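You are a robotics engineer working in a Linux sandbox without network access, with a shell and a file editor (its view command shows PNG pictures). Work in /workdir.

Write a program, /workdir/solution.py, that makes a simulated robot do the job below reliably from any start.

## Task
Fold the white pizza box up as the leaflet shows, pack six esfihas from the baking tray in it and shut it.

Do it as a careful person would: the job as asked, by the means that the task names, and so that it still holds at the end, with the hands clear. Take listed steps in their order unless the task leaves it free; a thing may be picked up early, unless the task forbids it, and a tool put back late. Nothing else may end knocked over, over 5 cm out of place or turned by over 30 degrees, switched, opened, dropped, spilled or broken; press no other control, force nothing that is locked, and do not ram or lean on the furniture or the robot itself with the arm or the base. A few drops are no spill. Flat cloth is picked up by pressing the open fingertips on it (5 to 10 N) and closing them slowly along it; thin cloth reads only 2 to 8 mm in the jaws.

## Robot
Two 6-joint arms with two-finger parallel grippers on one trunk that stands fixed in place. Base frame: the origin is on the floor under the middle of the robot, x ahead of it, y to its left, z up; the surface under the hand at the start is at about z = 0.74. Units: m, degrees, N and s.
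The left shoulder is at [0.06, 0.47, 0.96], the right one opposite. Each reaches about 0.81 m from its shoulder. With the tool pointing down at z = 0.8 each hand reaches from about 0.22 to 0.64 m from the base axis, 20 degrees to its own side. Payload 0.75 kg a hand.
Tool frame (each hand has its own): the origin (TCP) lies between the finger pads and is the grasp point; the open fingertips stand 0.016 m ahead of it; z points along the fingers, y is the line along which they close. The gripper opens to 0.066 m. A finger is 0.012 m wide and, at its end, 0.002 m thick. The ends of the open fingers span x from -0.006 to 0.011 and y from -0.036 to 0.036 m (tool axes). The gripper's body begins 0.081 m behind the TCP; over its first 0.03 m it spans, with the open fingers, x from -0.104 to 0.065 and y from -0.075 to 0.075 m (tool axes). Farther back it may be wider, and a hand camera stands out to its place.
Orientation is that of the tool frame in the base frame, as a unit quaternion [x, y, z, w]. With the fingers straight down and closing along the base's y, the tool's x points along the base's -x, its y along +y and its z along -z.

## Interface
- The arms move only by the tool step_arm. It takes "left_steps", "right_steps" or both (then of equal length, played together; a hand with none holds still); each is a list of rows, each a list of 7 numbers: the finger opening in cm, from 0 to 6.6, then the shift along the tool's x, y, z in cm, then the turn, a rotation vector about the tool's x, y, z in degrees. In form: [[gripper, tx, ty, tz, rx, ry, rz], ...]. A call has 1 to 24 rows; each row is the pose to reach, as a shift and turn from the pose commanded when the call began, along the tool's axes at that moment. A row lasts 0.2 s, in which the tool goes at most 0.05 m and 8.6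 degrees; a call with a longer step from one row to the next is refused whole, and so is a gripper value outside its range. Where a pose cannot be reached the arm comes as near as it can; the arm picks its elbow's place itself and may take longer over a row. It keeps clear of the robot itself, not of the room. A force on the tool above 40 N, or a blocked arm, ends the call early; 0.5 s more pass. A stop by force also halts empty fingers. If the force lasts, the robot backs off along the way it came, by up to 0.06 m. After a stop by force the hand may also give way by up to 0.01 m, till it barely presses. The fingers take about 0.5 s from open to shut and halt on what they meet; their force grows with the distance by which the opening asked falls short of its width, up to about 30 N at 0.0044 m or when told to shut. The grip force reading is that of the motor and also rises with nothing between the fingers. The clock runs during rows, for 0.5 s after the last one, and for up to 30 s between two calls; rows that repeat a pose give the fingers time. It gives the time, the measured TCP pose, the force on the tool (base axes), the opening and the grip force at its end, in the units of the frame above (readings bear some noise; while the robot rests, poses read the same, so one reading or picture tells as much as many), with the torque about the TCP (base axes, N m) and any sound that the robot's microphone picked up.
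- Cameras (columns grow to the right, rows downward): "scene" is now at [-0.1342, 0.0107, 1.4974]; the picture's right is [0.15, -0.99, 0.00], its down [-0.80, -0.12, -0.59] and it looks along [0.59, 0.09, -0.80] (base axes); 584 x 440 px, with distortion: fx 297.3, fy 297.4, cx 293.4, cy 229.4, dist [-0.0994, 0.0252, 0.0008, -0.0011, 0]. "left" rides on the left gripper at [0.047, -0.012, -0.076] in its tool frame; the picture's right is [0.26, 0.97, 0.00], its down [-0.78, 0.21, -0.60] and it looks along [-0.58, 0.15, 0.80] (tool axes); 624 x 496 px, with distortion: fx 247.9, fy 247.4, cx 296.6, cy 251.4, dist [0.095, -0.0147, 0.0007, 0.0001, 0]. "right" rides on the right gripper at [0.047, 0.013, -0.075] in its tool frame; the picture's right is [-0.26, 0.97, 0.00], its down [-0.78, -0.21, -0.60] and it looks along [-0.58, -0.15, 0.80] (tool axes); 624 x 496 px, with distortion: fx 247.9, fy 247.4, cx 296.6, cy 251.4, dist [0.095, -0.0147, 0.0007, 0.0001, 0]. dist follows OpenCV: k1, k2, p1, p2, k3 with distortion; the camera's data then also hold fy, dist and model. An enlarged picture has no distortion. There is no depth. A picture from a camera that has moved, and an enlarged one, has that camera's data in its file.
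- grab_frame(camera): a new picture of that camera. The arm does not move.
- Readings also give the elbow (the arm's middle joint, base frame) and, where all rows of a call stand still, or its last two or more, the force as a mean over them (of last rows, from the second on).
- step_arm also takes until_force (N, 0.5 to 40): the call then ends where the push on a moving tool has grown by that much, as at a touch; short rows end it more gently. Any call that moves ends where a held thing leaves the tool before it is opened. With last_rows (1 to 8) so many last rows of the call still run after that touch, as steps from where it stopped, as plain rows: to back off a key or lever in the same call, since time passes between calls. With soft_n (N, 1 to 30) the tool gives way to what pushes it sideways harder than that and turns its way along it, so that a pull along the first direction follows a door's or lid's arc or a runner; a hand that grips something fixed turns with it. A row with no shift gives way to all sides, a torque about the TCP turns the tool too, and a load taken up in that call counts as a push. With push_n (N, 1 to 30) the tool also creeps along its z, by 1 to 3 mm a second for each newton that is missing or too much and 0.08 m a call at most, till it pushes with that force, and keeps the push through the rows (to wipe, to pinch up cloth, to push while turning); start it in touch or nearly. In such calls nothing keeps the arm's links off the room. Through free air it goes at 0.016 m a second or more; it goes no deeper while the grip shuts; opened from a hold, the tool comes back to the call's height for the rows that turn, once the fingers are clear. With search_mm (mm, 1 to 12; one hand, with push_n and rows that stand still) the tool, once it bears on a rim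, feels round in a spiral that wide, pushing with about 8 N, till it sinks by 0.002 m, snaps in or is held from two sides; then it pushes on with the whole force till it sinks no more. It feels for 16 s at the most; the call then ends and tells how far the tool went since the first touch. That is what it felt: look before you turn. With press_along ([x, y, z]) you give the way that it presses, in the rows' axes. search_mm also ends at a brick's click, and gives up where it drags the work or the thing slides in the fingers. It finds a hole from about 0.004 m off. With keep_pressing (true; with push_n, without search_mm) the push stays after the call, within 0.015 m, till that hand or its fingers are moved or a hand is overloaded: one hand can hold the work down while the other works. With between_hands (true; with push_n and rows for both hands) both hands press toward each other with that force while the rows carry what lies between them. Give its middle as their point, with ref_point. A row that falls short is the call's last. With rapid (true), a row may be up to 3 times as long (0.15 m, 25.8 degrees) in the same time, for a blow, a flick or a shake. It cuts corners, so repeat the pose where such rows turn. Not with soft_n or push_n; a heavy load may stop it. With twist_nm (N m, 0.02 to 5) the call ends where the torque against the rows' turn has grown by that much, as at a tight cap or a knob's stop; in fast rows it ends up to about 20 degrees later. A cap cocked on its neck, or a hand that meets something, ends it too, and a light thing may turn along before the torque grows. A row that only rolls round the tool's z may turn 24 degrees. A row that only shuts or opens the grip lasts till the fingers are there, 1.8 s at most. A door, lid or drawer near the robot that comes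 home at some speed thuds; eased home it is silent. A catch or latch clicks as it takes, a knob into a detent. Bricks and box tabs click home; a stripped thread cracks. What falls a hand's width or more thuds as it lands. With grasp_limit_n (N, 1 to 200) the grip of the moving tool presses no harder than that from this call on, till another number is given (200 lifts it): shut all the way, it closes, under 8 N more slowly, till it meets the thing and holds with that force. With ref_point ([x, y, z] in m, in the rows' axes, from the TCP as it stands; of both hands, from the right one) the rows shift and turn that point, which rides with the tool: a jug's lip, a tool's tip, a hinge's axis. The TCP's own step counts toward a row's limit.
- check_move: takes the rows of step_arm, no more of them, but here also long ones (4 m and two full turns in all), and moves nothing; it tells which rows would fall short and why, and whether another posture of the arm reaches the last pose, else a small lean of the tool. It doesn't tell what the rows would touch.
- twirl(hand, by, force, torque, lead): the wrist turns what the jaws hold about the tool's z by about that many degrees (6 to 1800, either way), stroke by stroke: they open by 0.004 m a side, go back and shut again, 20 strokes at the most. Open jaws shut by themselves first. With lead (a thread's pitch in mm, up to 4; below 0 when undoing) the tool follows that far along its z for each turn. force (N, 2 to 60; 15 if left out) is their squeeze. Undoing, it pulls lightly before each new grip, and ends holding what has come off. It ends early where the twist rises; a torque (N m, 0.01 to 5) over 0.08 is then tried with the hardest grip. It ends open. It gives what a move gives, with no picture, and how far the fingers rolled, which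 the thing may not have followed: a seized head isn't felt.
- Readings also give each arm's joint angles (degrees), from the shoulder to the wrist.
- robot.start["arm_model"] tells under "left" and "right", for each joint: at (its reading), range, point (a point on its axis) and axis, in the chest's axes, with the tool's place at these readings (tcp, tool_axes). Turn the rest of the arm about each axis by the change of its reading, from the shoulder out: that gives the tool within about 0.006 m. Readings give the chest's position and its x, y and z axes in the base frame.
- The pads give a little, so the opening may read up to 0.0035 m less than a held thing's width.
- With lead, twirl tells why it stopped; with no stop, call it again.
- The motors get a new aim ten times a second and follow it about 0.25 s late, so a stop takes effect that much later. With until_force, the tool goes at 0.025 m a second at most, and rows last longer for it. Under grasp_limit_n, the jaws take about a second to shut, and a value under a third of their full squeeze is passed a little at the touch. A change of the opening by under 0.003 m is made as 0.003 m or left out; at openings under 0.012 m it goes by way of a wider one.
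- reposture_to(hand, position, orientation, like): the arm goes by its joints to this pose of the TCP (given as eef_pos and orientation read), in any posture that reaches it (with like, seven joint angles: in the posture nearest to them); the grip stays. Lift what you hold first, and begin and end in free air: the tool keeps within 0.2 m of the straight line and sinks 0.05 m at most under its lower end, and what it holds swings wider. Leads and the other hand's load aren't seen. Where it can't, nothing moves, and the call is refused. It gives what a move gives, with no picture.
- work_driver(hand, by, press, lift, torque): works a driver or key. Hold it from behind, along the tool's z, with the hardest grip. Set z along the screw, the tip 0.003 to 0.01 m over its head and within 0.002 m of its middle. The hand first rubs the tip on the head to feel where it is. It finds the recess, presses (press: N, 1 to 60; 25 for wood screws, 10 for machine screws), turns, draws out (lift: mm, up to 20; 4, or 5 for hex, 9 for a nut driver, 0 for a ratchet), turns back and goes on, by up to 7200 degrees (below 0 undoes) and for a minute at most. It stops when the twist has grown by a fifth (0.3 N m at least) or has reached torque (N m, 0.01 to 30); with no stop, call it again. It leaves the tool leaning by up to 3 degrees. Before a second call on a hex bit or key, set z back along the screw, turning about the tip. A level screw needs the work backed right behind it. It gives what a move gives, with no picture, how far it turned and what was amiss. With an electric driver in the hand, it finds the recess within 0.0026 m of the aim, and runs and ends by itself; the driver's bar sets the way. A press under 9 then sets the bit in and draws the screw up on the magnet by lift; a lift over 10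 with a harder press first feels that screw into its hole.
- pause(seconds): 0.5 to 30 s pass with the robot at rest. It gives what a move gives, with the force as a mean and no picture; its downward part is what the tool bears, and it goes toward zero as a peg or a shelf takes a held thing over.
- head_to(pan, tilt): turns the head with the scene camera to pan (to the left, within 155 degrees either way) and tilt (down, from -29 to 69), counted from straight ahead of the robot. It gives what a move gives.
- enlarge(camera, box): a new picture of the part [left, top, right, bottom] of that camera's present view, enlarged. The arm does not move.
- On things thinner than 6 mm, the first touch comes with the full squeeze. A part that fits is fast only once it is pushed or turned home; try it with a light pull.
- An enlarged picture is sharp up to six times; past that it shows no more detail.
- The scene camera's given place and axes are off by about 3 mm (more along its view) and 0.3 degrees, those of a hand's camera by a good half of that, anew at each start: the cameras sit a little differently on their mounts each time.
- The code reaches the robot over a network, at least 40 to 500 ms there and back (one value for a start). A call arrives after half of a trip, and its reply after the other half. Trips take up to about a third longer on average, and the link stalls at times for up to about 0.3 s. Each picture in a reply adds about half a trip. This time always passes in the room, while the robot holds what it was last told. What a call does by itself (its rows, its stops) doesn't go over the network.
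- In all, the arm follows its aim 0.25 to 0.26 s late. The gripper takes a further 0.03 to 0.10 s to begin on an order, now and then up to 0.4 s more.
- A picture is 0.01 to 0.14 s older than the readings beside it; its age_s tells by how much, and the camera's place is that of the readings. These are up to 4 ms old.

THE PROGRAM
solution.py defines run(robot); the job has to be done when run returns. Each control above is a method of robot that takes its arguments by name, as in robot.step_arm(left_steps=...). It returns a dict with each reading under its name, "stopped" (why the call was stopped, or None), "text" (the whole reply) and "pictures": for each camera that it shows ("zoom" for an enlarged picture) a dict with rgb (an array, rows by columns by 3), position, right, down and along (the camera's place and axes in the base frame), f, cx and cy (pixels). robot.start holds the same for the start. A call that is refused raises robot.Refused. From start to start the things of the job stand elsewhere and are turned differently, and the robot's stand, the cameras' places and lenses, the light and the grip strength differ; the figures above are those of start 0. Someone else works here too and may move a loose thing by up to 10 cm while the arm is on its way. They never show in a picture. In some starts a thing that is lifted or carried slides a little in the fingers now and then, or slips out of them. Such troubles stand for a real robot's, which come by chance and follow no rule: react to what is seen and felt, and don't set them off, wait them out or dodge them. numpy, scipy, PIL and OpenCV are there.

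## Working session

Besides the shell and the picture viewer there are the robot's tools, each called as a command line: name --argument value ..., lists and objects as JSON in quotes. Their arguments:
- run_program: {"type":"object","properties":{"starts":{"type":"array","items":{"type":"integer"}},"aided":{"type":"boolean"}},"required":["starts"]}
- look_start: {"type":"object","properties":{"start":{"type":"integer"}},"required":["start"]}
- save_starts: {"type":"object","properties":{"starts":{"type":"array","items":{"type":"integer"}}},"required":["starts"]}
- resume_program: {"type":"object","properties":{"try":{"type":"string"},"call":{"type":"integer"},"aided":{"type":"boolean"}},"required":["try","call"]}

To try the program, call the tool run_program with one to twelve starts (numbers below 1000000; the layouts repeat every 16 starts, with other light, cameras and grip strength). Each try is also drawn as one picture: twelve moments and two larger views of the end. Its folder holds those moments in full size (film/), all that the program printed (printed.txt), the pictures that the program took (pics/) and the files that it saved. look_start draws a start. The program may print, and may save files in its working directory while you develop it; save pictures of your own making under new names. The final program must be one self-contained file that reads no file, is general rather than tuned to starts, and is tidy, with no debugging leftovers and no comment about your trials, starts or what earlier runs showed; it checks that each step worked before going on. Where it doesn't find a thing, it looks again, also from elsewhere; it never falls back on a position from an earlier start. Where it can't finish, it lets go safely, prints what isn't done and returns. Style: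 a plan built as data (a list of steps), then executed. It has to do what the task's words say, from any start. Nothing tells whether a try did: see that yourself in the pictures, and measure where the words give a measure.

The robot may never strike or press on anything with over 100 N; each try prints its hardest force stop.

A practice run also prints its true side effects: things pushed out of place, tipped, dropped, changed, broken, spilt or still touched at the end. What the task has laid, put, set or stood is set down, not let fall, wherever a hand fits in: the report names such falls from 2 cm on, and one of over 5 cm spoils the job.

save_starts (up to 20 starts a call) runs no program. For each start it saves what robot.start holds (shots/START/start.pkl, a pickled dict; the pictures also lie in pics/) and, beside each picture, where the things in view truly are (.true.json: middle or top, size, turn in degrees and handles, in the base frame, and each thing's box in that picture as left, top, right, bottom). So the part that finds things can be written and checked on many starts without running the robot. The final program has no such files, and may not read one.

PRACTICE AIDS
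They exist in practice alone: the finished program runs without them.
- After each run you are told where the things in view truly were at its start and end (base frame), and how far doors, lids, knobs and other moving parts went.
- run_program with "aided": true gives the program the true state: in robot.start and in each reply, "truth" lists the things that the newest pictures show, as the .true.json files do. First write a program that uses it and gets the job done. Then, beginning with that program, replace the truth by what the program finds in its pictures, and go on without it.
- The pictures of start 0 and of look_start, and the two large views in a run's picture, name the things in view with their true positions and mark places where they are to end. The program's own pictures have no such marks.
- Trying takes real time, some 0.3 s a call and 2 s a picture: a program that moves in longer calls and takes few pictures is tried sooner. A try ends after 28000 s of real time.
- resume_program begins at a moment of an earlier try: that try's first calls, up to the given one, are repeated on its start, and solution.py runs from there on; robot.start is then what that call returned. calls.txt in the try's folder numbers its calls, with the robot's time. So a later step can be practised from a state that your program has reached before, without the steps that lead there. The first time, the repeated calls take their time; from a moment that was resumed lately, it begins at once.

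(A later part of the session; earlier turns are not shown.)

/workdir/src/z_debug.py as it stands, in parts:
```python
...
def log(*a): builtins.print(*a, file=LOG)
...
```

run_program --starts '[1,5,6,9,11,12,13,14,15]' --aided true

```text
start 1: the program ran to its end; ended at 1917 s after 1248 calls; force stops 2, the hardest at 40 N; side effects: none; picture: runs/116_start1/film.png
truly, at the start (base frame, m): white pizza box middle [0.351, 0.308, 0.741], turned -6.0 degrees; esfiha middle [0.427, -0.12, 0.753], turned 131.0 degrees; white pizza box inside top [0.351, 0.31, 0.743], turned -6.0 degrees; esfiha middle [0.467, -0.049, 0.753], turned 81.0 degrees; esfiha middle [0.324, 0.031, 0.753], turned -119.0 degrees; esfiha middle [0.356, -0.08, 0.753], turned 31.0 degrees; esfiha middle [0.284, -0.04, 0.753], turned -69.0 degrees; esfiha middle [0.396, -0.009, 0.753], turned -19.0 degrees; white pizza box right side middle [0.474, 0.296, 0.741], turned to 0.0 degrees (shut 90.0, open 0.0); white pizza box right front ear middle [0.46, 0.166, 0.741], turned to 0.0 degrees (shut 90.0, open 0.0); white pizza box front wall middle [0.338, 0.181, 0.741], turned to -0.0 degrees (shut 90.0, open 0.0); white pizza box wall top middle [0.336, 0.156, 0.741], turned to 0.0 degrees (shut 90.0, open 0.0); white pizza box right back ear middle [0.486, 0.423, 0.741], turned to 0.0 degrees (shut 90.0, open 0.0); leaflet middle [0.682, 0.249, 0.873], turned -84.0 degrees; white pizza box inner wall middle [0.333, 0.132, 0.741], turned to 0.0 degrees (shut 90.0, open 0.0); white pizza box back wall middle [0.364, 0.436, 0.741], turned to -0.0 degrees (shut 90.0, open 0.0)
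truly, at the end (base frame, m): white pizza box middle [0.348, 0.263, 0.741], turned -11.0 degrees; esfiha middle [0.292, 0.208, 0.752], turned 115.0 degrees; white pizza box back wall middle [0.37, 0.369, 0.763], turned to 86.1 degrees (shut 90.0, open 0.0); white pizza box lid middle [0.35, 0.272, 0.801], turned to 84.2 degrees (shut 90.0, open 0.0); white pizza box left lid wing middle [0.255, 0.286, 0.785], turned to 93.1 degrees (shut 90.0, open 0.0)
truly, parts that move: white pizza box right side turns from 90 (shut) to 0 (open) degrees: 0 at the start, -0.1 to 142.4 on the way, 90.1 at the end; white pizza box right front ear turns from 90 (shut) to 0 (open) degrees: 0 at the start, -13.6 to 140.4 on the way, 89.5 at the end; white pizza box front wall turns from 90 (shut) to 0 (open) degrees: -0 at the start, -0.1 to 95.8 on the way, 89.3 at the end; white pizza box wall top turns from 90 (shut) to 0 (open) degrees: 0 at the start, 0 to 97.9 on the way, 93 at the end; white pizza box right back ear turns from 90 (shut) to 0 (open) degrees: 0 at the start, -12.7 to 153.9 on the way, 89.3 at the end; white pizza box inner wall turns from 90 (shut) to 0 (open) degrees: 0 at the start, 0 to 109.8 on the way, 86.1 at the end; white pizza box back wall turns from 90 (shut) to 0 (open) degrees: -0 at the start, -0.2 to 90.6 on the way, 86.1 at the end; white pizza box lid turns from 90 (shut) to 0 (open) degrees: 0 at the start, -3.1 to 84.2 on the way, 84.2 at the end
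done calls 1245 real 1711 fs=90 ffe=90 fw=89 wt=93 fbe=89 iw=86 bw=86 l=84 nW=93 f=86 fW=91 nbe=89 ns=90 nfe=90

start 5: the program ran to its end; ended at 2247 s after 1454 calls; force stops 0; side effects: none; picture: runs/116_start5/film.png
truly, at the start (base frame, m): white pizza box middle [0.481, 0.239, 0.741], turned -4.0 degrees; esfiha middle [0.495, -0.109, 0.753], turned -127.0 degrees; white pizza box inside top [0.481, 0.241, 0.743], turned -4.0 degrees; esfiha middle [0.576, -0.273, 0.753], turned 123.0 degrees; esfiha middle [0.511, -0.224, 0.753], turned 23.0 degrees; esfiha middle [0.446, -0.175, 0.753], turned -77.0 degrees; esfiha middle [0.56, -0.159, 0.753], turned -27.0 degrees; esfiha middle [0.626, -0.208, 0.753], turned 73.0 degrees; white pizza box left front ear middle [0.35, 0.117, 0.741], turned to 0.0 degrees (shut 90.0, open 0.0); baking tray middle [0.536, -0.191, 0.744], turned -127.0 degrees; white pizza box wall top middle [0.471, 0.086, 0.741], turned to 0.0 degrees (shut 90.0, open 0.0); white pizza box inner wall middle [0.469, 0.062, 0.741], turned to 0.0 degrees (shut 90.0, open 0.0); white pizza box front wall middle [0.473, 0.111, 0.741], turned to -0.0 degrees (shut 90.0, open 0.0); white pizza box left side middle [0.358, 0.247, 0.741], turned to 0.0 degrees (shut 90.0, open 0.0); white pizza box right front ear middle [0.595, 0.101, 0.741], turned to 0.0 degrees (shut 90.0, open 0.0); white pizza box left back ear middle [0.366, 0.374, 0.741], turned to 0.0 degrees (shut 90.0, open 0.0)
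truly, at the end (base frame, m): white pizza box middle [0.418, 0.172, 0.741], turned -25.0 degrees; esfiha middle [0.478, 0.213, 0.752], turned -116.0 degrees; white pizza box inside top [0.419, 0.174, 0.743], turned -25.0 degrees; esfiha middle [0.404, 0.247, 0.752], turned -5.0 degrees; esfiha middle [0.466, 0.153, 0.752], turned -62.0 degrees; esfiha middle [0.386, 0.182, 0.752], turned 104.0 degrees; esfiha middle [0.426, 0.095, 0.752], turned 46.0 degrees; esfiha middle [0.349, 0.125, 0.752], turned 162.0 degrees; white pizza box lid flap middle [0.457, 0.256, 0.981], turned to 65.6 degrees (shut 90.0, open 0.0); white pizza box left lid wing middle [0.374, 0.307, 0.877], turned to 94.5 degrees (shut 90.0, open 0.0); white pizza box lid middle [0.468, 0.283, 0.876], turned to 46.5 degrees (shut 90.0, open 0.0); white pizza box left back ear middle [0.391, 0.299, 0.762], turned to 87.6 degrees (shut 90.0, open 0.0)
truly, parts that move: white pizza box left front ear turns from 90 (shut) to 0 (open) degrees: 0 at the start, -12 to 146.4 on the way, 89.6 at the end; white pizza box wall top turns from 90 (shut) to 0 (open) degrees: 0 at the start, 0 to 98 on the way, 93.5 at the end; white pizza box inner wall turns from 90 (shut) to 0 (open) degrees: 0 at the start, 0 to 109.9 on the way, 85.5 at the end; white pizza box front wall turns from 90 (shut) to 0 (open) degrees: -0 at the start, -0 to 97.1 on the way, 89.3 at the end; white pizza box left side turns from 90 (shut) to 0 (open) degrees: 0 at the start, -0.5 to 142.1 on the way, 91.1 at the end; white pizza box right front ear turns from 90 (shut) to 0 (open) degrees: 0 at the start, -17.4 to 143.1 on the way, 89.5 at the end; white pizza box left back ear turns from 90 (shut) to 0 (open) degrees: 0 at the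 start, -13.9 to 156.5 on the way, 87.6 at the end; white pizza box right side turns from 90 (shut) to 0 (open) degrees: 0 at the start, -0.1 to 144.1 on the way, 89.7 at the end
done calls 1452 real 2084 nfe=90 wt=94 iw=86 fw=89 ns=91 ffe=90 nbe=88 fs=90 nW=94 l=46 f=66 bw=50 fbe=86 fW=92

start 6: the program ran to its end; ended at 1451 s after 843 calls; force stops 8, the hardest at 52 N; side effects: none; picture: runs/116_start6/film.png
truly, at the start (base frame, m): white pizza box middle [0.413, 0.142, 0.741], turned 1.0 degrees; esfiha middle [0.474, -0.345, 0.753], turned 1.0 degrees; white pizza box inside top [0.412, 0.144, 0.743], turned 1.0 degrees; esfiha middle [0.397, -0.318, 0.753], turned 51.0 degrees; esfiha middle [0.502, -0.268, 0.753], turned -99.0 degrees; esfiha middle [0.452, -0.163, 0.753], turned -149.0 degrees; esfiha middle [0.424, -0.24, 0.753], turned -49.0 degrees; esfiha middle [0.529, -0.19, 0.753], turned 161.0 degrees; white pizza box front wall middle [0.415, 0.014, 0.741], turned to -0.0 degrees (shut 90.0, open 0.0); white pizza box left front ear middle [0.292, 0.01, 0.741], turned to 0.0 degrees (shut 90.0, open 0.0); white pizza box wall top middle [0.416, -0.011, 0.741], turned to 0.0 degrees (shut 90.0, open 0.0); white pizza box inner wall middle [0.416, -0.035, 0.741], turned to 0.0 degrees (shut 90.0, open 0.0); white pizza box left side middle [0.289, 0.14, 0.741], turned to 0.0 degrees (shut 90.0, open 0.0); white pizza box right front ear middle [0.538, 0.014, 0.741], turned to 0.0 degrees (shut 90.0, open 0.0); white pizza box right side middle [0.536, 0.145, 0.741], turned to 0.0 degrees (shut 90.0, open 0.0); baking tray middle [0.463, -0.254, 0.744], turned 161.0 degrees
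truly, at the end (base frame, m): white pizza box middle [0.296, 0.584, 0.742], turned 14.0 degrees; esfiha middle [0.474, -0.345, 0.753], turned 1.0 degrees; white pizza box inside top [0.295, 0.585, 0.743], turned 14.0 degrees; esfiha middle [0.502, -0.268, 0.753], turned -99.0 degrees; esfiha middle [0.452, -0.163, 0.753], turned -149.0 degrees; esfiha middle [0.424, -0.24, 0.753], turned -49.0 degrees; esfiha middle [0.529, -0.19, 0.753], turned 161.0 degrees; white pizza box inner wall middle [0.327, 0.451, 0.779], turned to 51.2 degrees (shut 90.0, open 0.0); white pizza box right front ear middle [0.398, 0.494, 0.766], turned to 73.5 degrees (shut 90.0, open 0.0); white pizza box right side middle [0.397, 0.608, 0.763], turned to 82.0 degrees (shut 90.0, open 0.0); white pizza box wall top middle [0.33, 0.44, 0.759], turned to 57.0 degrees (shut 90.0, open 0.0); white pizza box left front ear middle [0.245, 0.459, 0.767], turned to 76.1 degrees (shut 90.0, open 0.0); white pizza box front wall middle [0.325, 0.46, 0.749], turned to 18.9 degrees (shut 90.0, open 0.0); white pizza box right back ear middle [0.349, 0.705, 0.766], turned to 84.4 degrees (shut 90.0, open 0.0); white pizza box left side middle [0.194, 0.559, 0.763], turned to 81.8 degrees (shut 90.0, open 0.0); white pizza box left back ear middle [0.192, 0.669, 0.766], turned to 81.1 degrees (shut 90.0, open 0.0)
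truly, parts that move: white pizza box front wall turns from 90 (shut) to 0 (open) degrees: -0 at the start, -0.1 to 93.9 on the way, 18.9 at the end; white pizza box left front ear turns from 90 (shut) to 0 (open) degrees: 0 at the start, -12.1 to 146.2 on the way, 76.1 at the end; white pizza box wall top turns from 90 (shut) to 0 (open) degrees: 0 at the start, 0 to 97.8 on the way, 57 at the end; white pizza box inner wall turns from 90 (shut) to 0 (open) degrees: 0 at the start, 0 to 89.4 on the way, 51.2 at the end; white pizza box left side turns from 90 (shut) to 0 (open) degrees: 0 at the start, -0.1 to 142.8 on the way, 81.8 at the end; white pizza box right front ear turns from 90 (shut) to 0 (open) degrees: 0 at the start, -14.2 to 140.8 on the way, 73.5 at the end; white pizza box right side turns from 90 (shut) to 0 (open) degrees: 0 at the start, -0.1 to 142.9 on the way, 82 at the end; white pizza box back wall turns from 90 (shut) to 0 (open) degrees: -0 at the start, -0.5 to 5.4 on the way, -0 at the end
done calls 840 real 1310 fw=19 nfe=76 wt=57 iw=51 ns=82 ffe=74 fs=82 nbe=81 fbe=84

start 9: the program ran to its end; ended at 1621 s after 1014 calls; force stops 0; side effects: none; picture: runs/116_start9/film.png
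truly, at the start (base frame, m): white pizza box middle [0.346, 0.139, 0.741], turned 24.0 degrees; esfiha middle [0.461, -0.22, 0.753], turned -56.0 degrees; white pizza box inside top [0.345, 0.14, 0.743], turned 24.0 degrees; esfiha middle [0.522, -0.121, 0.753], turned -106.0 degrees; esfiha middle [0.541, -0.201, 0.753], turned -156.0 degrees; esfiha middle [0.621, -0.182, 0.753], turned 104.0 degrees; esfiha middle [0.442, -0.141, 0.753], turned -6.0 degrees; esfiha middle [0.601, -0.102, 0.753], turned 154.0 degrees; white pizza box front wall middle [0.399, 0.022, 0.741], turned to -0.0 degrees (shut 90.0, open 0.0); white pizza box left side middle [0.234, 0.088, 0.741], turned to 0.0 degrees (shut 90.0, open 0.0); white pizza box wall top middle [0.409, -0.001, 0.741], turned to 0.0 degrees (shut 90.0, open 0.0); white pizza box left front ear middle [0.287, -0.03, 0.741], turned to 0.0 degrees (shut 90.0, open 0.0); white pizza box inner wall middle [0.419, -0.023, 0.741], turned to 0.0 degrees (shut 90.0, open 0.0); baking tray middle [0.531, -0.161, 0.744], turned 104.0 degrees; white pizza box right side middle [0.458, 0.189, 0.741], turned to 0.0 degrees (shut 90.0, open 0.0); white pizza box right front ear middle [0.512, 0.07, 0.741], turned to 0.0 degrees (shut 90.0, open 0.0)
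truly, at the end (base frame, m): white pizza box middle [0.347, 0.069, 0.741], turned -13.0 degrees; esfiha middle [0.393, 0.123, 0.752], turned 173.0 degrees; white pizza box inside top [0.347, 0.071, 0.743], turned -13.0 degrees; esfiha middle [0.318, 0.139, 0.752], turned -84.0 degrees; esfiha middle [0.391, 0.06, 0.752], turned 3.0 degrees; esfiha middle [0.314, 0.076, 0.752], turned 134.0 degrees; esfiha middle [0.367, 0.004, 0.752], turned -137.0 degrees; esfiha middle [0.291, 0.022, 0.752], turned -32.0 degrees
truly, parts that move: white pizza box front wall turns from 90 (shut) to 0 (open) degrees: -0 at the start, -0 to 95.7 on the way, 89.3 at the end; white pizza box left side turns from 90 (shut) to 0 (open) degrees: 0 at the start, -0.1 to 144.3 on the way, 89.7 at the end; white pizza box wall top turns from 90 (shut) to 0 (open) degrees: 0 at the start, 0 to 97.7 on the way, 93.6 at the end; white pizza box left front ear turns from 90 (shut) to 0 (open) degrees: 0 at the start, -16.7 to 147.8 on the way, 89.5 at the end; white pizza box inner wall turns from 90 (shut) to 0 (open) degrees: 0 at the start, 0 to 109.5 on the way, 85.4 at the end; white pizza box right side turns from 90 (shut) to 0 (open) degrees: 0 at the start, -0.1 to 142.8 on the way, 90.1 at the end; white pizza box right front ear turns from 90 (shut) to 0 (open) degrees: 0 at the start, -14.1 to 142.4 on the way, 89.6 at the end; white pizza box back wall turns from 90 (shut) to 0 (open) degrees: -0 at the start, -0.5 to 91.2 on the way, 87.2 at the end
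done calls 1012 real 1435 fw=89 ns=90 wt=94 nfe=90 iw=85 fs=90 ffe=90 bw=87 fW=91 f=85 l=95 fbe=87 nbe=86 nW=92

start 11: the program ran to its end; ended at 2021 s after 1216 calls; force stops 0; side effects: none; picture: runs/116_start11/film.png
truly, at the start (base frame, m): white pizza box middle [0.372, 0.282, 0.741], turned 9.0 degrees; esfiha middle [0.408, -0.184, 0.753], turned 60.0 degrees; white pizza box inside top [0.372, 0.283, 0.743], turned 9.0 degrees; esfiha middle [0.379, -0.022, 0.753], turned -100.0 degrees; esfiha middle [0.327, -0.198, 0.753], turned 10.0 degrees; esfiha middle [0.313, -0.118, 0.753], turned 110.0 degrees; esfiha middle [0.299, -0.037, 0.753], turned -150.0 degrees; esfiha middle [0.394, -0.103, 0.753], turned 160.0 degrees; white pizza box front wall middle [0.392, 0.155, 0.741], turned to -0.0 degrees (shut 90.0, open 0.0); white pizza box wall top middle [0.396, 0.13, 0.741], turned to 0.0 degrees (shut 90.0, open 0.0); white pizza box inner wall middle [0.4, 0.106, 0.741], turned to 0.0 degrees (shut 90.0, open 0.0); white pizza box left front ear middle [0.271, 0.134, 0.741], turned to 0.0 degrees (shut 90.0, open 0.0); white pizza box right front ear middle [0.514, 0.172, 0.741], turned to 0.0 degrees (shut 90.0, open 0.0); white pizza box left side middle [0.251, 0.263, 0.741], turned to 0.0 degrees (shut 90.0, open 0.0); white pizza box right side middle [0.494, 0.301, 0.741], turned to 0.0 degrees (shut 90.0, open 0.0); white pizza box back wall middle [0.353, 0.408, 0.741], turned to -0.0 degrees (shut 90.0, open 0.0)
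truly, at the end (base frame, m): white pizza box middle [0.342, 0.219, 0.741], turned -8.0 degrees; esfiha middle [0.29, 0.16, 0.752], turned 31.0 degrees; white pizza box back wall middle [0.357, 0.326, 0.763], turned to 86.1 degrees (shut 90.0, open 0.0)
truly, parts that move: white pizza box front wall turns from 90 (shut) to 0 (open) degrees: -0 at the start, -2.6 to 95.6 on the way, 89.3 at the end; white pizza box wall top turns from 90 (shut) to 0 (open) degrees: 0 at the start, -0.2 to 97.8 on the way, 92.9 at the end; white pizza box inner wall turns from 90 (shut) to 0 (open) degrees: 0 at the start, 0 to 109 on the way, 86.2 at the end; white pizza box left front ear turns from 90 (shut) to 0 (open) degrees: 0 at the start, -21.8 to 146.4 on the way, 89.5 at the end; white pizza box right front ear turns from 90 (shut) to 0 (open) degrees: 0 at the start, -20.5 to 144.3 on the way, 89.6 at the end; white pizza box left side turns from 90 (shut) to 0 (open) degrees: 0 at the start, -0.1 to 146.4 on the way, 89.6 at the end; white pizza box right side turns from 90 (shut) to 0 (open) degrees: 0 at the start, -0.1 to 145.1 on the way, 90.7 at the end; white pizza box back wall turns from 90 (shut) to 0 (open) degrees: -0 at the start, -0.9 to 90.8 on the way, 86.1 at the end
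done calls 1214 real 1731 fw=89 wt=93 iw=86 nfe=90 ffe=90 ns=90 fs=91 bw=86 l=84 fW=95 f=86 nW=94 fbe=89 nbe=89

start 12: the program ran to its end; ended at 2118 s after 1367 calls; force stops 0; side effects: none; picture: runs/116_start12/film.png
truly, at the start (base frame, m): white pizza box middle [0.394, 0.186, 0.741], turned 6.0 degrees; esfiha middle [0.449, -0.221, 0.753], turned -120.0 degrees; white pizza box inside top [0.394, 0.188, 0.743], turned 6.0 degrees; esfiha middle [0.502, -0.158, 0.753], turned 140.0 degrees; esfiha middle [0.396, -0.283, 0.753], turned -20.0 degrees; esfiha middle [0.334, -0.23, 0.753], turned 30.0 degrees; esfiha middle [0.387, -0.168, 0.753], turned -70.0 degrees; esfiha middle [0.44, -0.105, 0.753], turned -170.0 degrees; white pizza box front wall middle [0.407, 0.059, 0.741], turned to -0.0 degrees (shut 90.0, open 0.0); white pizza box left front ear middle [0.285, 0.044, 0.741], turned to 0.0 degrees (shut 90.0, open 0.0); white pizza box wall top middle [0.409, 0.034, 0.741], turned to 0.0 degrees (shut 90.0, open 0.0); white pizza box inner wall middle [0.412, 0.01, 0.741], turned to 0.0 degrees (shut 90.0, open 0.0); white pizza box left side middle [0.271, 0.174, 0.741], turned to 0.0 degrees (shut 90.0, open 0.0); baking tray middle [0.418, -0.194, 0.744], turned 140.0 degrees; white pizza box right front ear middle [0.529, 0.069, 0.741], turned to 0.0 degrees (shut 90.0, open 0.0); white pizza box right side middle [0.516, 0.199, 0.741], turned to 0.0 degrees (shut 90.0, open 0.0)
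truly, at the end (base frame, m): white pizza box middle [0.404, 0.161, 0.741], turned -25.0 degrees; esfiha middle [0.467, 0.211, 0.752], turned -163.0 degrees; white pizza box inside top [0.405, 0.162, 0.743], turned -25.0 degrees; esfiha middle [0.388, 0.24, 0.752], turned 153.0 degrees; esfiha middle [0.448, 0.137, 0.752], turned -66.0 degrees; esfiha middle [0.376, 0.175, 0.752], turned -98.0 degrees; esfiha middle [0.411, 0.083, 0.752], turned 35.0 degrees; esfiha middle [0.337, 0.116, 0.752], turned 0.0 degrees; white pizza box lid flap middle [0.441, 0.241, 0.981], turned to 63.9 degrees (shut 90.0, open 0.0); white pizza box left lid wing middle [0.36, 0.294, 0.876], turned to 93.2 degrees (shut 90.0, open 0.0); white pizza box lid middle [0.454, 0.269, 0.876], turned to 46.6 degrees (shut 90.0, open 0.0); white pizza box left back ear middle [0.378, 0.288, 0.763], turned to 86.6 degrees (shut 90.0, open 0.0); white pizza box right lid wing middle [0.535, 0.212, 0.876], turned to 90.2 degrees (shut 90.0, open 0.0)
truly, parts that move: white pizza box front wall turns from 90 (shut) to 0 (open) degrees: -0 at the start, -0.2 to 95.9 on the way, 89.4 at the end; white pizza box left front ear turns from 90 (shut) to 0 (open) degrees: 0 at the start, -21.8 to 146.3 on the way, 89.5 at the end; white pizza box wall top turns from 90 (shut) to 0 (open) degrees: 0 at the start, -0.1 to 97.9 on the way, 94.4 at the end; white pizza box inner wall turns from 90 (shut) to 0 (open) degrees: 0 at the start, 0 to 109.8 on the way, 84.6 at the end; white pizza box left side turns from 90 (shut) to 0 (open) degrees: 0 at the start, -0.1 to 146.4 on the way, 89.7 at the end; white pizza box right front ear turns from 90 (shut) to 0 (open) degrees: 0 at the start, -10.7 to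 142.2 on the way, 89.5 at the end; white pizza box right side turns from 90 (shut) to 0 (open) degrees: 0 at the start, -0.1 to 141.8 on the way, 89.7 at the end; white pizza box back wall turns from 90 (shut) to 0 (open) degrees: -0 at the start, -0.1 to 90.7 on the way, 51.6 at the end
done calls 1363 real 1988 fw=89 nfe=90 wt=94 iw=85 ns=90 ffe=90 fs=90 bw=52 f=64 l=47 fW=90 nW=93 fbe=87 nbe=87

start 13: the program ran to its end; ended at 1761 s after 1095 calls; force stops 1, the hardest at 40 N; side effects: none; picture: runs/116_start13/film.png
truly, at the start (base frame, m): white pizza box middle [0.417, 0.166, 0.741], turned 18.0 degrees; esfiha middle [0.422, -0.139, 0.753], turned -148.0 degrees; white pizza box inside top [0.417, 0.168, 0.743], turned 18.0 degrees; esfiha middle [0.311, -0.173, 0.753], turned -98.0 degrees; esfiha middle [0.456, -0.25, 0.753], turned 62.0 degrees; esfiha middle [0.384, -0.211, 0.753], turned 162.0 degrees; esfiha middle [0.494, -0.177, 0.753], turned 112.0 degrees; esfiha middle [0.35, -0.1, 0.753], turned -48.0 degrees; white pizza box left side middle [0.3, 0.129, 0.741], turned to 0.0 degrees (shut 90.0, open 0.0); white pizza box left front ear middle [0.34, 0.005, 0.741], turned to 0.0 degrees (shut 90.0, open 0.0); white pizza box left back ear middle [0.261, 0.25, 0.741], turned to 0.0 degrees (shut 90.0, open 0.0); white pizza box front wall middle [0.456, 0.044, 0.741], turned to -0.0 degrees (shut 90.0, open 0.0); white pizza box wall top middle [0.464, 0.02, 0.741], turned to 0.0 degrees (shut 90.0, open 0.0); white pizza box back wall middle [0.378, 0.288, 0.741], turned to -0.0 degrees (shut 90.0, open 0.0); baking tray middle [0.403, -0.175, 0.744], turned 62.0 degrees; white pizza box inner wall middle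 [0.471, -0.003, 0.741], turned to 0.0 degrees (shut 90.0, open 0.0)
truly, at the end (base frame, m): white pizza box middle [0.347, 0.025, 0.741], turned -12.0 degrees; esfiha middle [0.397, 0.091, 0.752], turned -77.0 degrees; white pizza box inside top [0.347, 0.027, 0.743], turned -12.0 degrees; esfiha middle [0.321, 0.106, 0.752], turned -130.0 degrees; esfiha middle [0.393, 0.026, 0.752], turned -89.0 degrees; esfiha middle [0.319, 0.041, 0.752], turned 145.0 degrees; esfiha middle [0.369, -0.033, 0.752], turned -177.0 degrees; esfiha middle [0.293, -0.014, 0.752], turned 99.0 degrees; white pizza box lid flap middle [0.412, 0.32, 0.896], turned to 76.9 degrees (shut 90.0, open 0.0); white pizza box left lid wing middle [0.301, 0.26, 0.835], turned to 92.6 degrees (shut 90.0, open 0.0); white pizza box lid middle [0.396, 0.247, 0.82], turned to 12.0 degrees (shut 90.0, open 0.0)
truly, parts that move: white pizza box left side turns from 90 (shut) to 0 (open) degrees: 0 at the start, -0.1 to 146.9 on the way, 89.5 at the end; white pizza box left front ear turns from 90 (shut) to 0 (open) degrees: 0 at the start, -22.9 to 147.1 on the way, 89.5 at the end; white pizza box left back ear turns from 90 (shut) to 0 (open) degrees: 0 at the start, -23.8 to 155.7 on the way, 82.1 at the end; white pizza box front wall turns from 90 (shut) to 0 (open) degrees: -0 at the start, -0 to 95.6 on the way, 89.3 at the end; white pizza box wall top turns from 90 (shut) to 0 (open) degrees: 0 at the start, 0 to 97.9 on the way, 91.5 at the end; white pizza box back wall turns from 90 (shut) to 0 (open) degrees: -0 at the start, -0.3 to 90.6 on the way, 24.6 at the end; white pizza box inner wall turns from 90 (shut) to 0 (open) degrees: 0 at the start, 0 to 110.1 on the way, 87.6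 at the end; white pizza box right side turns from 90 (shut) to 0 (open) degrees: 0 at the start, -0.1 to 141.9 on the way, 89.8 at the end
done calls 1093 real 1648 ns=90 nfe=90 nbe=82 fw=89 wt=92 bw=25 iw=88 fs=90 f=77 fW=93 l=12 nW=93 fbe=86 ffe=90

start 14: the program ran to its end; ended at 2234 s after 1185 calls; force stops 1, the hardest at 40 N; side effects: none; picture: runs/116_start14/film.png
truly, at the start (base frame, m): white pizza box middle [0.425, 0.347, 0.741], turned -17.0 degrees; esfiha middle [0.369, -0.063, 0.753], turned 24.0 degrees; white pizza box inside top [0.425, 0.348, 0.743], turned -17.0 degrees; esfiha middle [0.29, -0.083, 0.753], turned -76.0 degrees; esfiha middle [0.449, -0.043, 0.753], turned 124.0 degrees; esfiha middle [0.31, -0.163, 0.753], turned -26.0 degrees; esfiha middle [0.469, -0.123, 0.753], turned 174.0 degrees; esfiha middle [0.389, -0.143, 0.753], turned 74.0 degrees; baking tray middle [0.379, -0.103, 0.744], turned -76.0 degrees; white pizza box inner wall middle [0.374, 0.176, 0.741], turned to 0.0 degrees (shut 90.0, open 0.0); white pizza box wall top middle [0.381, 0.2, 0.741], turned to 0.0 degrees (shut 90.0, open 0.0); white pizza box front wall middle [0.388, 0.224, 0.741], turned to -0.0 degrees (shut 90.0, open 0.0); white pizza box left front ear middle [0.27, 0.257, 0.741], turned to 0.0 degrees (shut 90.0, open 0.0); white pizza box right front ear middle [0.505, 0.187, 0.741], turned to 0.0 degrees (shut 90.0, open 0.0); white pizza box left side middle [0.306, 0.382, 0.741], turned to 0.0 degrees (shut 90.0, open 0.0); white pizza box right side middle [0.543, 0.312, 0.741], turned to 0.0 degrees (shut 90.0, open 0.0)
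truly, at the end (base frame, m): white pizza box middle [0.34, 0.122, 0.741], turned -17.0 degrees; esfiha middle [0.393, 0.176, 0.752], turned 81.0 degrees; white pizza box inside top [0.34, 0.123, 0.743], turned -17.0 degrees; esfiha middle [0.316, 0.185, 0.752], turned -2.0 degrees; esfiha middle [0.388, 0.115, 0.752], turned -100.0 degrees; esfiha middle [0.312, 0.132, 0.752], turned -167.0 degrees; esfiha middle [0.355, 0.057, 0.752], turned 82.0 degrees; esfiha middle [0.281, 0.078, 0.752], turned -18.0 degrees; white pizza box lid flap middle [0.366, 0.207, 0.962], turned to 56.0 degrees (shut 90.0, open 0.0); white pizza box left lid wing middle [0.28, 0.254, 0.856], turned to 94.5 degrees (shut 90.0, open 0.0); white pizza box lid middle [0.376, 0.242, 0.856], turned to 81.0 degrees (shut 90.0, open 0.0)
truly, parts that move: white pizza box inner wall turns from 90 (shut) to 0 (open) degrees: 0 at the start, 0 to 109.8 on the way, 89.3 at the end; white pizza box wall top turns from 90 (shut) to 0 (open) degrees: 0 at the start, 0 to 98.5 on the way, 89.7 at the end; white pizza box front wall turns from 90 (shut) to 0 (open) degrees: -0 at the start, -0.1 to 92.9 on the way, 89.3 at the end; white pizza box left front ear turns from 90 (shut) to 0 (open) degrees: 0 at the start, -24.1 to 146.7 on the way, 89.5 at the end; white pizza box right front ear turns from 90 (shut) to 0 (open) degrees: 0 at the start, -14.4 to 147 on the way, 89.5 at the end; white pizza box left side turns from 90 (shut) to 0 (open) degrees: 0 at the start, -0.1 to 147.6 on the way, 89.1 at the end; white pizza box right side turns from 90 (shut) to 0 (open) degrees: 0 at the start, -0.1 to 143.2 on the way, 89.1 at the end; white pizza box left back ear turns from 90 (shut) to 0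 (open) degrees: 0 at the start, -25.2 to 156.2 on the way, 103.4 at the end
done calls 1182 real 1952 iw=89 wt=90 fw=89 nfe=90 ffe=90 ns=89 fs=89 nbe=103 nW=94 bw=21 l=81 f=56 fbe=104 fW=93

start 15: the program ran to its end; ended at 1596 s after 1014 calls; force stops 0; side effects: none; picture: runs/116_start15/film.png
truly, at the start (base frame, m): white pizza box middle [0.407, 0.169, 0.741], turned 23.0 degrees; esfiha middle [0.392, -0.329, 0.753], turned 33.0 degrees; white pizza box inside top [0.407, 0.171, 0.743], turned 23.0 degrees; esfiha middle [0.313, -0.304, 0.753], turned -17.0 degrees; esfiha middle [0.338, -0.226, 0.753], turned 83.0 degrees; esfiha middle [0.44, -0.172, 0.753], turned -127.0 degrees; esfiha middle [0.416, -0.25, 0.753], turned 133.0 degrees; esfiha middle [0.362, -0.148, 0.753], turned -177.0 degrees; white pizza box left front ear middle [0.344, 0.002, 0.741], turned to 0.0 degrees (shut 90.0, open 0.0); white pizza box left side middle [0.293, 0.122, 0.741], turned to 0.0 degrees (shut 90.0, open 0.0); white pizza box front wall middle [0.456, 0.05, 0.741], turned to -0.0 degrees (shut 90.0, open 0.0); white pizza box wall top middle [0.466, 0.028, 0.741], turned to 0.0 degrees (shut 90.0, open 0.0); white pizza box inner wall middle [0.475, 0.005, 0.741], turned to 0.0 degrees (shut 90.0, open 0.0); baking tray middle [0.377, -0.238, 0.744], turned -17.0 degrees; white pizza box left back ear middle [0.245, 0.24, 0.741], turned to 0.0 degrees (shut 90.0, open 0.0); white pizza box right front ear middle [0.571, 0.096, 0.741], turned to 0.0 degrees (shut 90.0, open 0.0)
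truly, at the end (base frame, m): white pizza box middle [0.347, 0.049, 0.741], turned -13.0 degrees; esfiha middle [0.39, 0.104, 0.752], turned -171.0 degrees; white pizza box inside top [0.347, 0.051, 0.743], turned -13.0 degrees; esfiha middle [0.315, 0.12, 0.752], turned -104.0 degrees; esfiha middle [0.389, 0.042, 0.752], turned 92.0 degrees; esfiha middle [0.313, 0.057, 0.752], turned 159.0 degrees; esfiha middle [0.363, -0.014, 0.752], turned -2.0 degrees; esfiha middle [0.292, 0.005, 0.752], turned 66.0 degrees
truly, parts that move: white pizza box left front ear turns from 90 (shut) to 0 (open) degrees: 0 at the start, -15.2 to 146.7 on the way, 89.5 at the end; white pizza box left side turns from 90 (shut) to 0 (open) degrees: 0 at the start, -0.1 to 144 on the way, 89.5 at the end; white pizza box front wall turns from 90 (shut) to 0 (open) degrees: -0 at the start, -0.2 to 96.6 on the way, 89.3 at the end; white pizza box wall top turns from 90 (shut) to 0 (open) degrees: 0 at the start, 0 to 98 on the way, 92.2 at the end; white pizza box inner wall turns from 90 (shut) to 0 (open) degrees: 0 at the start, 0 to 109.6 on the way, 86.9 at the end; white pizza box left back ear turns from 90 (shut) to 0 (open) degrees: 0 at the start, -16.2 to 156.7 on the way, 89.3 at the end; white pizza box right front ear turns from 90 (shut) to 0 (open) degrees: 0 at the start, -17.5 to 141.6 on the way, 89.5 at the end; white pizza box lid flap turns from 90 (shut) to 0 (open) degrees: 0 at the start, 0 to 124.5 on the way, 84.9 at the end
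done calls 1012 real 1476 nfe=90 ns=90 fw=89 wt=92 iw=87 nbe=89 ffe=90 f=85 fW=91 l=95 fbe=91 bw=87 fs=90 nW=94
```

```bash
cd /workdir; cat > /tmp/sh.sh <<'E'
awk '/STEP shut_lid/{f=1} f' /workdir/runs/$1/log.txt | grep -v "swing_to\|settle\|reposture\|head_to\|RESUMED\| fingers " | cut -c1-${2:-130}
E
for r in 1 11; do echo == $r; bash /tmp/sh.sh 116_start$r 150| head -48; done
```

```text
== 1
STEP shut_lid call 1024 real 1410
 confirm right True 1030 pic 262 t 1614 place 349 220 -10 d -0.7 -0.2 -0.3  BAD f 52/57
   1032 hold_front r @ 1 -124 37 e 2 0 2 F -2 -4 4 g 0.0 26N  box 350 220 -10  
   1033 hold_front r @ 0 -115 34 e 0 -2 -1 F -4 -9 2 g 0.0 26N  box 351 225 -10  
   1034 hold_front r @ 0 -117 61 e 0 1 3 F 2 4 -4 g 0.0 26N  box 351 225 -10  
   1035 touch r @ -1 -102 57 e -1 -1 -1 F -5 -9 3 g 0.0 26N  box 351 225 -10  
   1037 touch r @ -1 -99 49 e -1 1 3 F -4 -6 7 g 0.0 26N  box 351 225 -10  
   1038 bear r @ -3 -100 49 e -2 -1 -0 F 1 -1 10 g 0.0 26N  box 351 225 -10  
   1039 guide_flap l @ -1 288 141 e -0 265 59 F 5 5 -3 g 50.0 0N l=8 ns=89 box 351 224 -10  
   1040 guide_flap l @ -1 79 117 e 0 56 34 F 0 2 4 g 50.0 0N fbe=90 bw=91 l=23 box 351 224 -10  
   1041 guide_flap l @ -1 25 82 e -1 2 -0 F -1 2 4 g 50.0 0N l=68 box 351 224 -10  
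   1042 guide_flap r @ -4 -98 47 e -2 -0 0 F -2 -10 16 g 0.0 26N l=66 f=94 box 351 224 -10  
   1043 lower_lid l @ 0 21 80 e 1 3 1 F -4 8 6 g 50.0 0N l=70 f=99 box 351 224 -10  
   1044 lower_lid l @ 0 19 78 e 1 6 3 F -3 12 12 g 50.0 0N l=72 f=101 box 351 224 -10  
   1045 lower_lid l @ -0 14 72 e 1 4 2 F -1 10 10 g 50.0 0N l=76 f=104 box 351 224 -10  
   1046 lower_lid l @ -0 14 72 e 1 5 6 F -6 16 19 g 50.2 0N  box 351 224 -10  
   1047 bear r @ -4 -98 48 e 0 -0 0 F 3 3 2 g 0.0 25N  box 351 223 -10  
   1048 bear l @ 0 15 71 e 0 0 -1 F 1 1 7 g 50.2 1N bw=89 l=78 f=103 box 351 223 -10  
   1049 guide_flap r @ -4 -100 48 e 0 -2 -2 F -1 -0 -5 g 0.0 26N f=100 box 351 223 -10  
   1050 guide_flap r @ -4 -96 47 e 1 -1 -3 F -8 -25 1 g 0.0 26N bw=86 l=82 f=103 box 353 227 -10  
again: the flap does not go in
   1051 shut_lid l @ 5 -2 87 e 0 -0 0 F -1 -1 -5 g 50.0 0N f=75 box 351 250 -11  
   1052 shut_lid r @ -6 -124 64 e -0 0 0 F 7 15 -3 g 0.0 26N l=77 f=57 box 351 250 -11  
   1053 shut_lid r @ -3 -233 89 e 1 2 0 F 4 9 -3 g 0.0 26N  box 351 250 -11  
   1054 shut_lid l @ 2 140 119 e -0 1 0 F -4 -2 2 g 50.0 0N fbe=87 bw=52 l=48 nbe=86 box 351 250 -11  
 LID 1063 pic 264 t 1671 place 356 253 -12 d 5.5 3.0 -0.5 bw=54 l=46 f=57 
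STEP shut_lid call 1063 real 1487
 MOVE
 confirm left True 1067 pic 266 t 1681 place 351 251 -12 d 0.3 1.6 -0.5  
 hover fs 102 0 +1 +1 1067 pic 266 t 1681 place 351 251 -12 d 0.3 1.6 -0.5  
   1068 move_box l @ 100 1 19 e -1 -0 0 F 1 0 3 g 31.9 0N  box 351 250 -11  
   1069 move_box l @ 99 0 18 e -1 -0 -1 F -7 3 2 g 1.7 33N  box 352 250 -11  
   1071 move_box l @ 100 1 19 e 0 -0 0 F -1 2 2 g 1.7 33N fs=90 box 342 219 -10  
   1072 move_box l @ 99 1 72 e 1 0 0 F 0 -0 -3 g 31.7 0N  box 342 219 -10  
 LID 1078 pic 268 t 1696 place 347 222 -10 d 5.3 3.1 -0.3  BAD l 46/48 bw 54/51
STEP shut_lid call 1078 real 1509
 confirm right True 1084 pic 270 t 1704 place 341 219 -10 d -0.5 -0.0 -0.3  BAD l 46/48
   1086 hold_front r @ 1 -124 36 e 1 0 1 F -3 -6 3 g 0.0 25N  box 342 219 -10  
   1087 hold_front r @ 0 -115 33 e 1 -2 -2 F -5 -8 4 g 0.0 26N  box 343 224 -10  
   1088 hold_front r @ -1 -115 59 e -0 2 1 F 1 1 -4 g 0.0 26N  box 343 224 -10  
   1089 touch r @ -2 -101 57 e -2 -1 -1 F -3 -9 2 g 0.0 26N  box 343 224 -10  
   1093 touch r @ -1 -96 48 e -1 2 2 F -4 -5 4 g 0.0 26N  box 343 222 -10  
   1094 bear r @ -1 -97 47 e 1 -1 -1 F 4 4 7 g 0.0 26N  box 343 222 -10  
   1095 guide_flap l @ -2 41 77 e -2 12 -5 F 0 2 -3 g 50.0 0N bw=90 l=67 box 342 218 -10  
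   1096 guide_flap l @ -0 29 84 e 0 -0 1 F 2 1 -3 g 50.0 0N  box 342 218 -10  
   1097 guide_flap r @ -2 -93 43 e -2 -2 -3 F -5 -8 14 g 0.0 26N l=63 f=97 box 342 218 -10  
   1098 lower_lid l @ 2 25 81 e 2 1 2 F -2 6 6 g 50.0 0N l=69 f=107 box 342 218 -10  
   1099 lower_lid l @ 2 24 78 e 2 5 3 F 0 11 13 g 50.0 1N l=70 f=109 box 342 218 -10  
== 11
STEP shut_lid call 1046 real 1503
 confirm right True 1052 pic 267 t 1780 place 334 159 -5 d -1.5 1.3 -0.1  
   1054 hold_front r @ 2 -124 37 e 3 -0 1 F -2 -4 3 g 0.0 22N  box 336 158 -5  
   1055 hold_front r @ 1 -115 35 e 1 -1 0 F -3 -8 2 g 0.0 23N  box 336 165 -5  
   1056 hold_front r @ -0 -116 60 e 0 2 2 F 2 3 -4 g 0.0 23N  box 337 166 -5  
   1057 touch r @ -2 -102 58 e -1 -0 -0 F -5 -6 3 g 0.0 23N  box 337 166 -5  
   1061 touch r @ -0 -101 48 e 1 1 2 F -2 -6 6 g 0.0 23N  box 337 166 -5  
   1062 bear r @ -5 -100 48 e -5 0 -0 F 0 2 9 g 0.0 22N  box 337 166 -5  
   1063 guide_flap l @ -2 266 162 e -1 245 80 F 6 4 -3 g 49.9 0N l=9 box 337 166 -5  
   1064 guide_flap l @ -1 80 95 e 0 58 13 F 2 0 6 g 49.9 0N bw=91 l=31 box 337 166 -5  
   1065 guide_flap l @ 0 28 83 e 1 5 1 F -7 9 6 g 50.2 0N l=66 box 336 165 -5  
   1066 guide_flap r @ -7 -98 47 e -2 0 0 F -2 -8 16 g 0.0 22N f=99 box 337 165 -5  
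   1067 lower_lid l @ -0 20 79 e 2 3 -0 F -3 9 6 g 49.9 0N nfe=90 l=71 f=103 box 337 165 -5  
   1068 lower_lid l @ 0 19 77 e 2 7 2 F -7 15 13 g 49.9 0N  box 337 165 -5  
   1069 lower_lid l @ 1 18 76 e 3 9 5 F -10 25 24 g 50.4 1N l=72 box 337 165 -5  
   1070 bear r @ -7 -99 47 e 4 -4 0 F -3 -9 0 g 0.0 22N wt=93 iw=86 box 341 162 -5  
   1071 bear l @ 0 18 75 e -0 0 -0 F -2 2 7 g 50.2 1N l=74 f=101 box 341 162 -5  
   1072 guide_flap r @ -7 -99 48 e 4 -3 -2 F 2 1 -4 g 0.0 23N  box 341 162 -5  
   1073 guide_flap r @ -7 -97 46 e 6 -6 -3 F -6 -22 0 g 0.0 23N bw=85 l=79 box 343 165 -5  
again: the flap does not go in
   1074 shut_lid l @ 8 -3 90 e -0 -0 -0 F 4 -3 -3 g 49.9 0N f=76 box 336 193 -9  
   1075 shut_lid r @ -8 -125 64 e -1 -0 -0 F 6 9 -4 g 0.0 23N l=75 f=59 box 336 193 -9  
   1076 shut_lid r @ 2 -233 89 e 1 1 0 F 4 7 -2 g 0.0 23N  box 336 193 -9  
   1077 shut_lid l @ -8 136 119 e -0 -0 0 F -3 -2 1 g 49.9 0N bw=51 l=46 fbe=87 nbe=86 box 336 193 -9  
 LID 1086 pic 269 t 1842 place 340 195 -9 d 4.6 2.6 0.3 bw=53 l=44 f=57 
STEP shut_lid call 1086 real 1574
 confirm right True 1092 pic 271 t 1854 place 334 193 -9 d -1.2 0.5 0.4  BAD iw 90/86 wt 89/93
   1094 hold_front r @ 3 -123 39 e 2 1 4 F -2 -3 4 g 0.0 26N  box 336 193 -9  
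   1095 hold_front r @ 0 -116 34 e -0 -2 -1 F -3 -8 3 g 0.0 26N  box 337 202 -9  
   1096 hold_front r @ 1 -119 60 e 0 2 1 F 1 2 -6 g 0.0 26N  box 337 202 -9  
   1097 touch r @ -1 -104 58 e -2 0 -0 F -4 -8 3 g 0.0 26N  box 337 202 -9  
   1099 touch r @ -1 -106 48 e 1 -0 2 F -4 -8 7 g 0.0 26N  box 338 204 -8  
   1100 bear r @ -1 -108 47 e -1 -2 -1 F 2 4 9 g 0.0 26N  box 338 204 -8  
   1101 guide_flap l @ -2 31 78 e -0 13 -4 F 0 2 -4 g 49.7 0N fw=90 bw=90 l=69 box 338 203 -8  
   1102 guide_flap l @ -1 20 83 e 0 2 1 F -1 1 -4 g 49.7 0N  box 338 203 -8  
   1103 guide_flap r @ -3 -109 44 e -2 -3 -1 F -5 -10 16 g 0.0 25N l=67 f=80 box 338 203 -8  
   1104 lower_lid l @ -0 15 79 e 1 2 -0 F -3 8 5 g 49.7 0N l=72 f=85 box 338 203 -8  
   1105 lower_lid l @ -0 13 77 e 1 5 2 F -6 11 10 g 49.7 0N  box 338 203 -8  
   1106 lower_lid l @ 0 13 76 e 2 8 6 F -6 20 23 g 50.4 2N  box 338 203 -8  
   1107 bear r @ -3 -109 44 e -0 -0 1 F 1 2 -1 g 0.0 26N l=77 f=87 box 338 203 -8  
   1108 bear l @ -1 6 71 e 1 1 -1 F 1 1 4 g 49.7 0N fw=89 l=79 f=83 box 339 204 -8  
   1109 guide_flap r @ -3 -112 44 e 1 -2 -3 F 4 6 -6 g 0.0 26N l=81 f=80 box 339 204 -8  
   1110 guide_flap r @ -11 -105 52 e -8 7 5 F -4 -12 2 g 0.0 25N l=84 f=86 box 340 214 -8  
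again: the flap does not go in
   1111 shut_lid l @ -2 4 86 e -1 -1 -1 F 4 -3 -4 g 49.7 0N  box 340 214 -8  
   1112 shut_lid r @ -11 -119 65 e -0 0 1 F 5 11 -4 g 0.0 25N  box 340 215 -8  
   1113 shut_lid r @ -12 -230 89 e 0 -0 1 F 4 7 -2 g 0.0 26N bw=86 box 340 215 -8  
   1114 shut_lid l @ -1 146 118 e -1 -1 -0 F -5 -2 1 g 49.7 0N fbe=89 nbe=89 box 340 215 -8  
```

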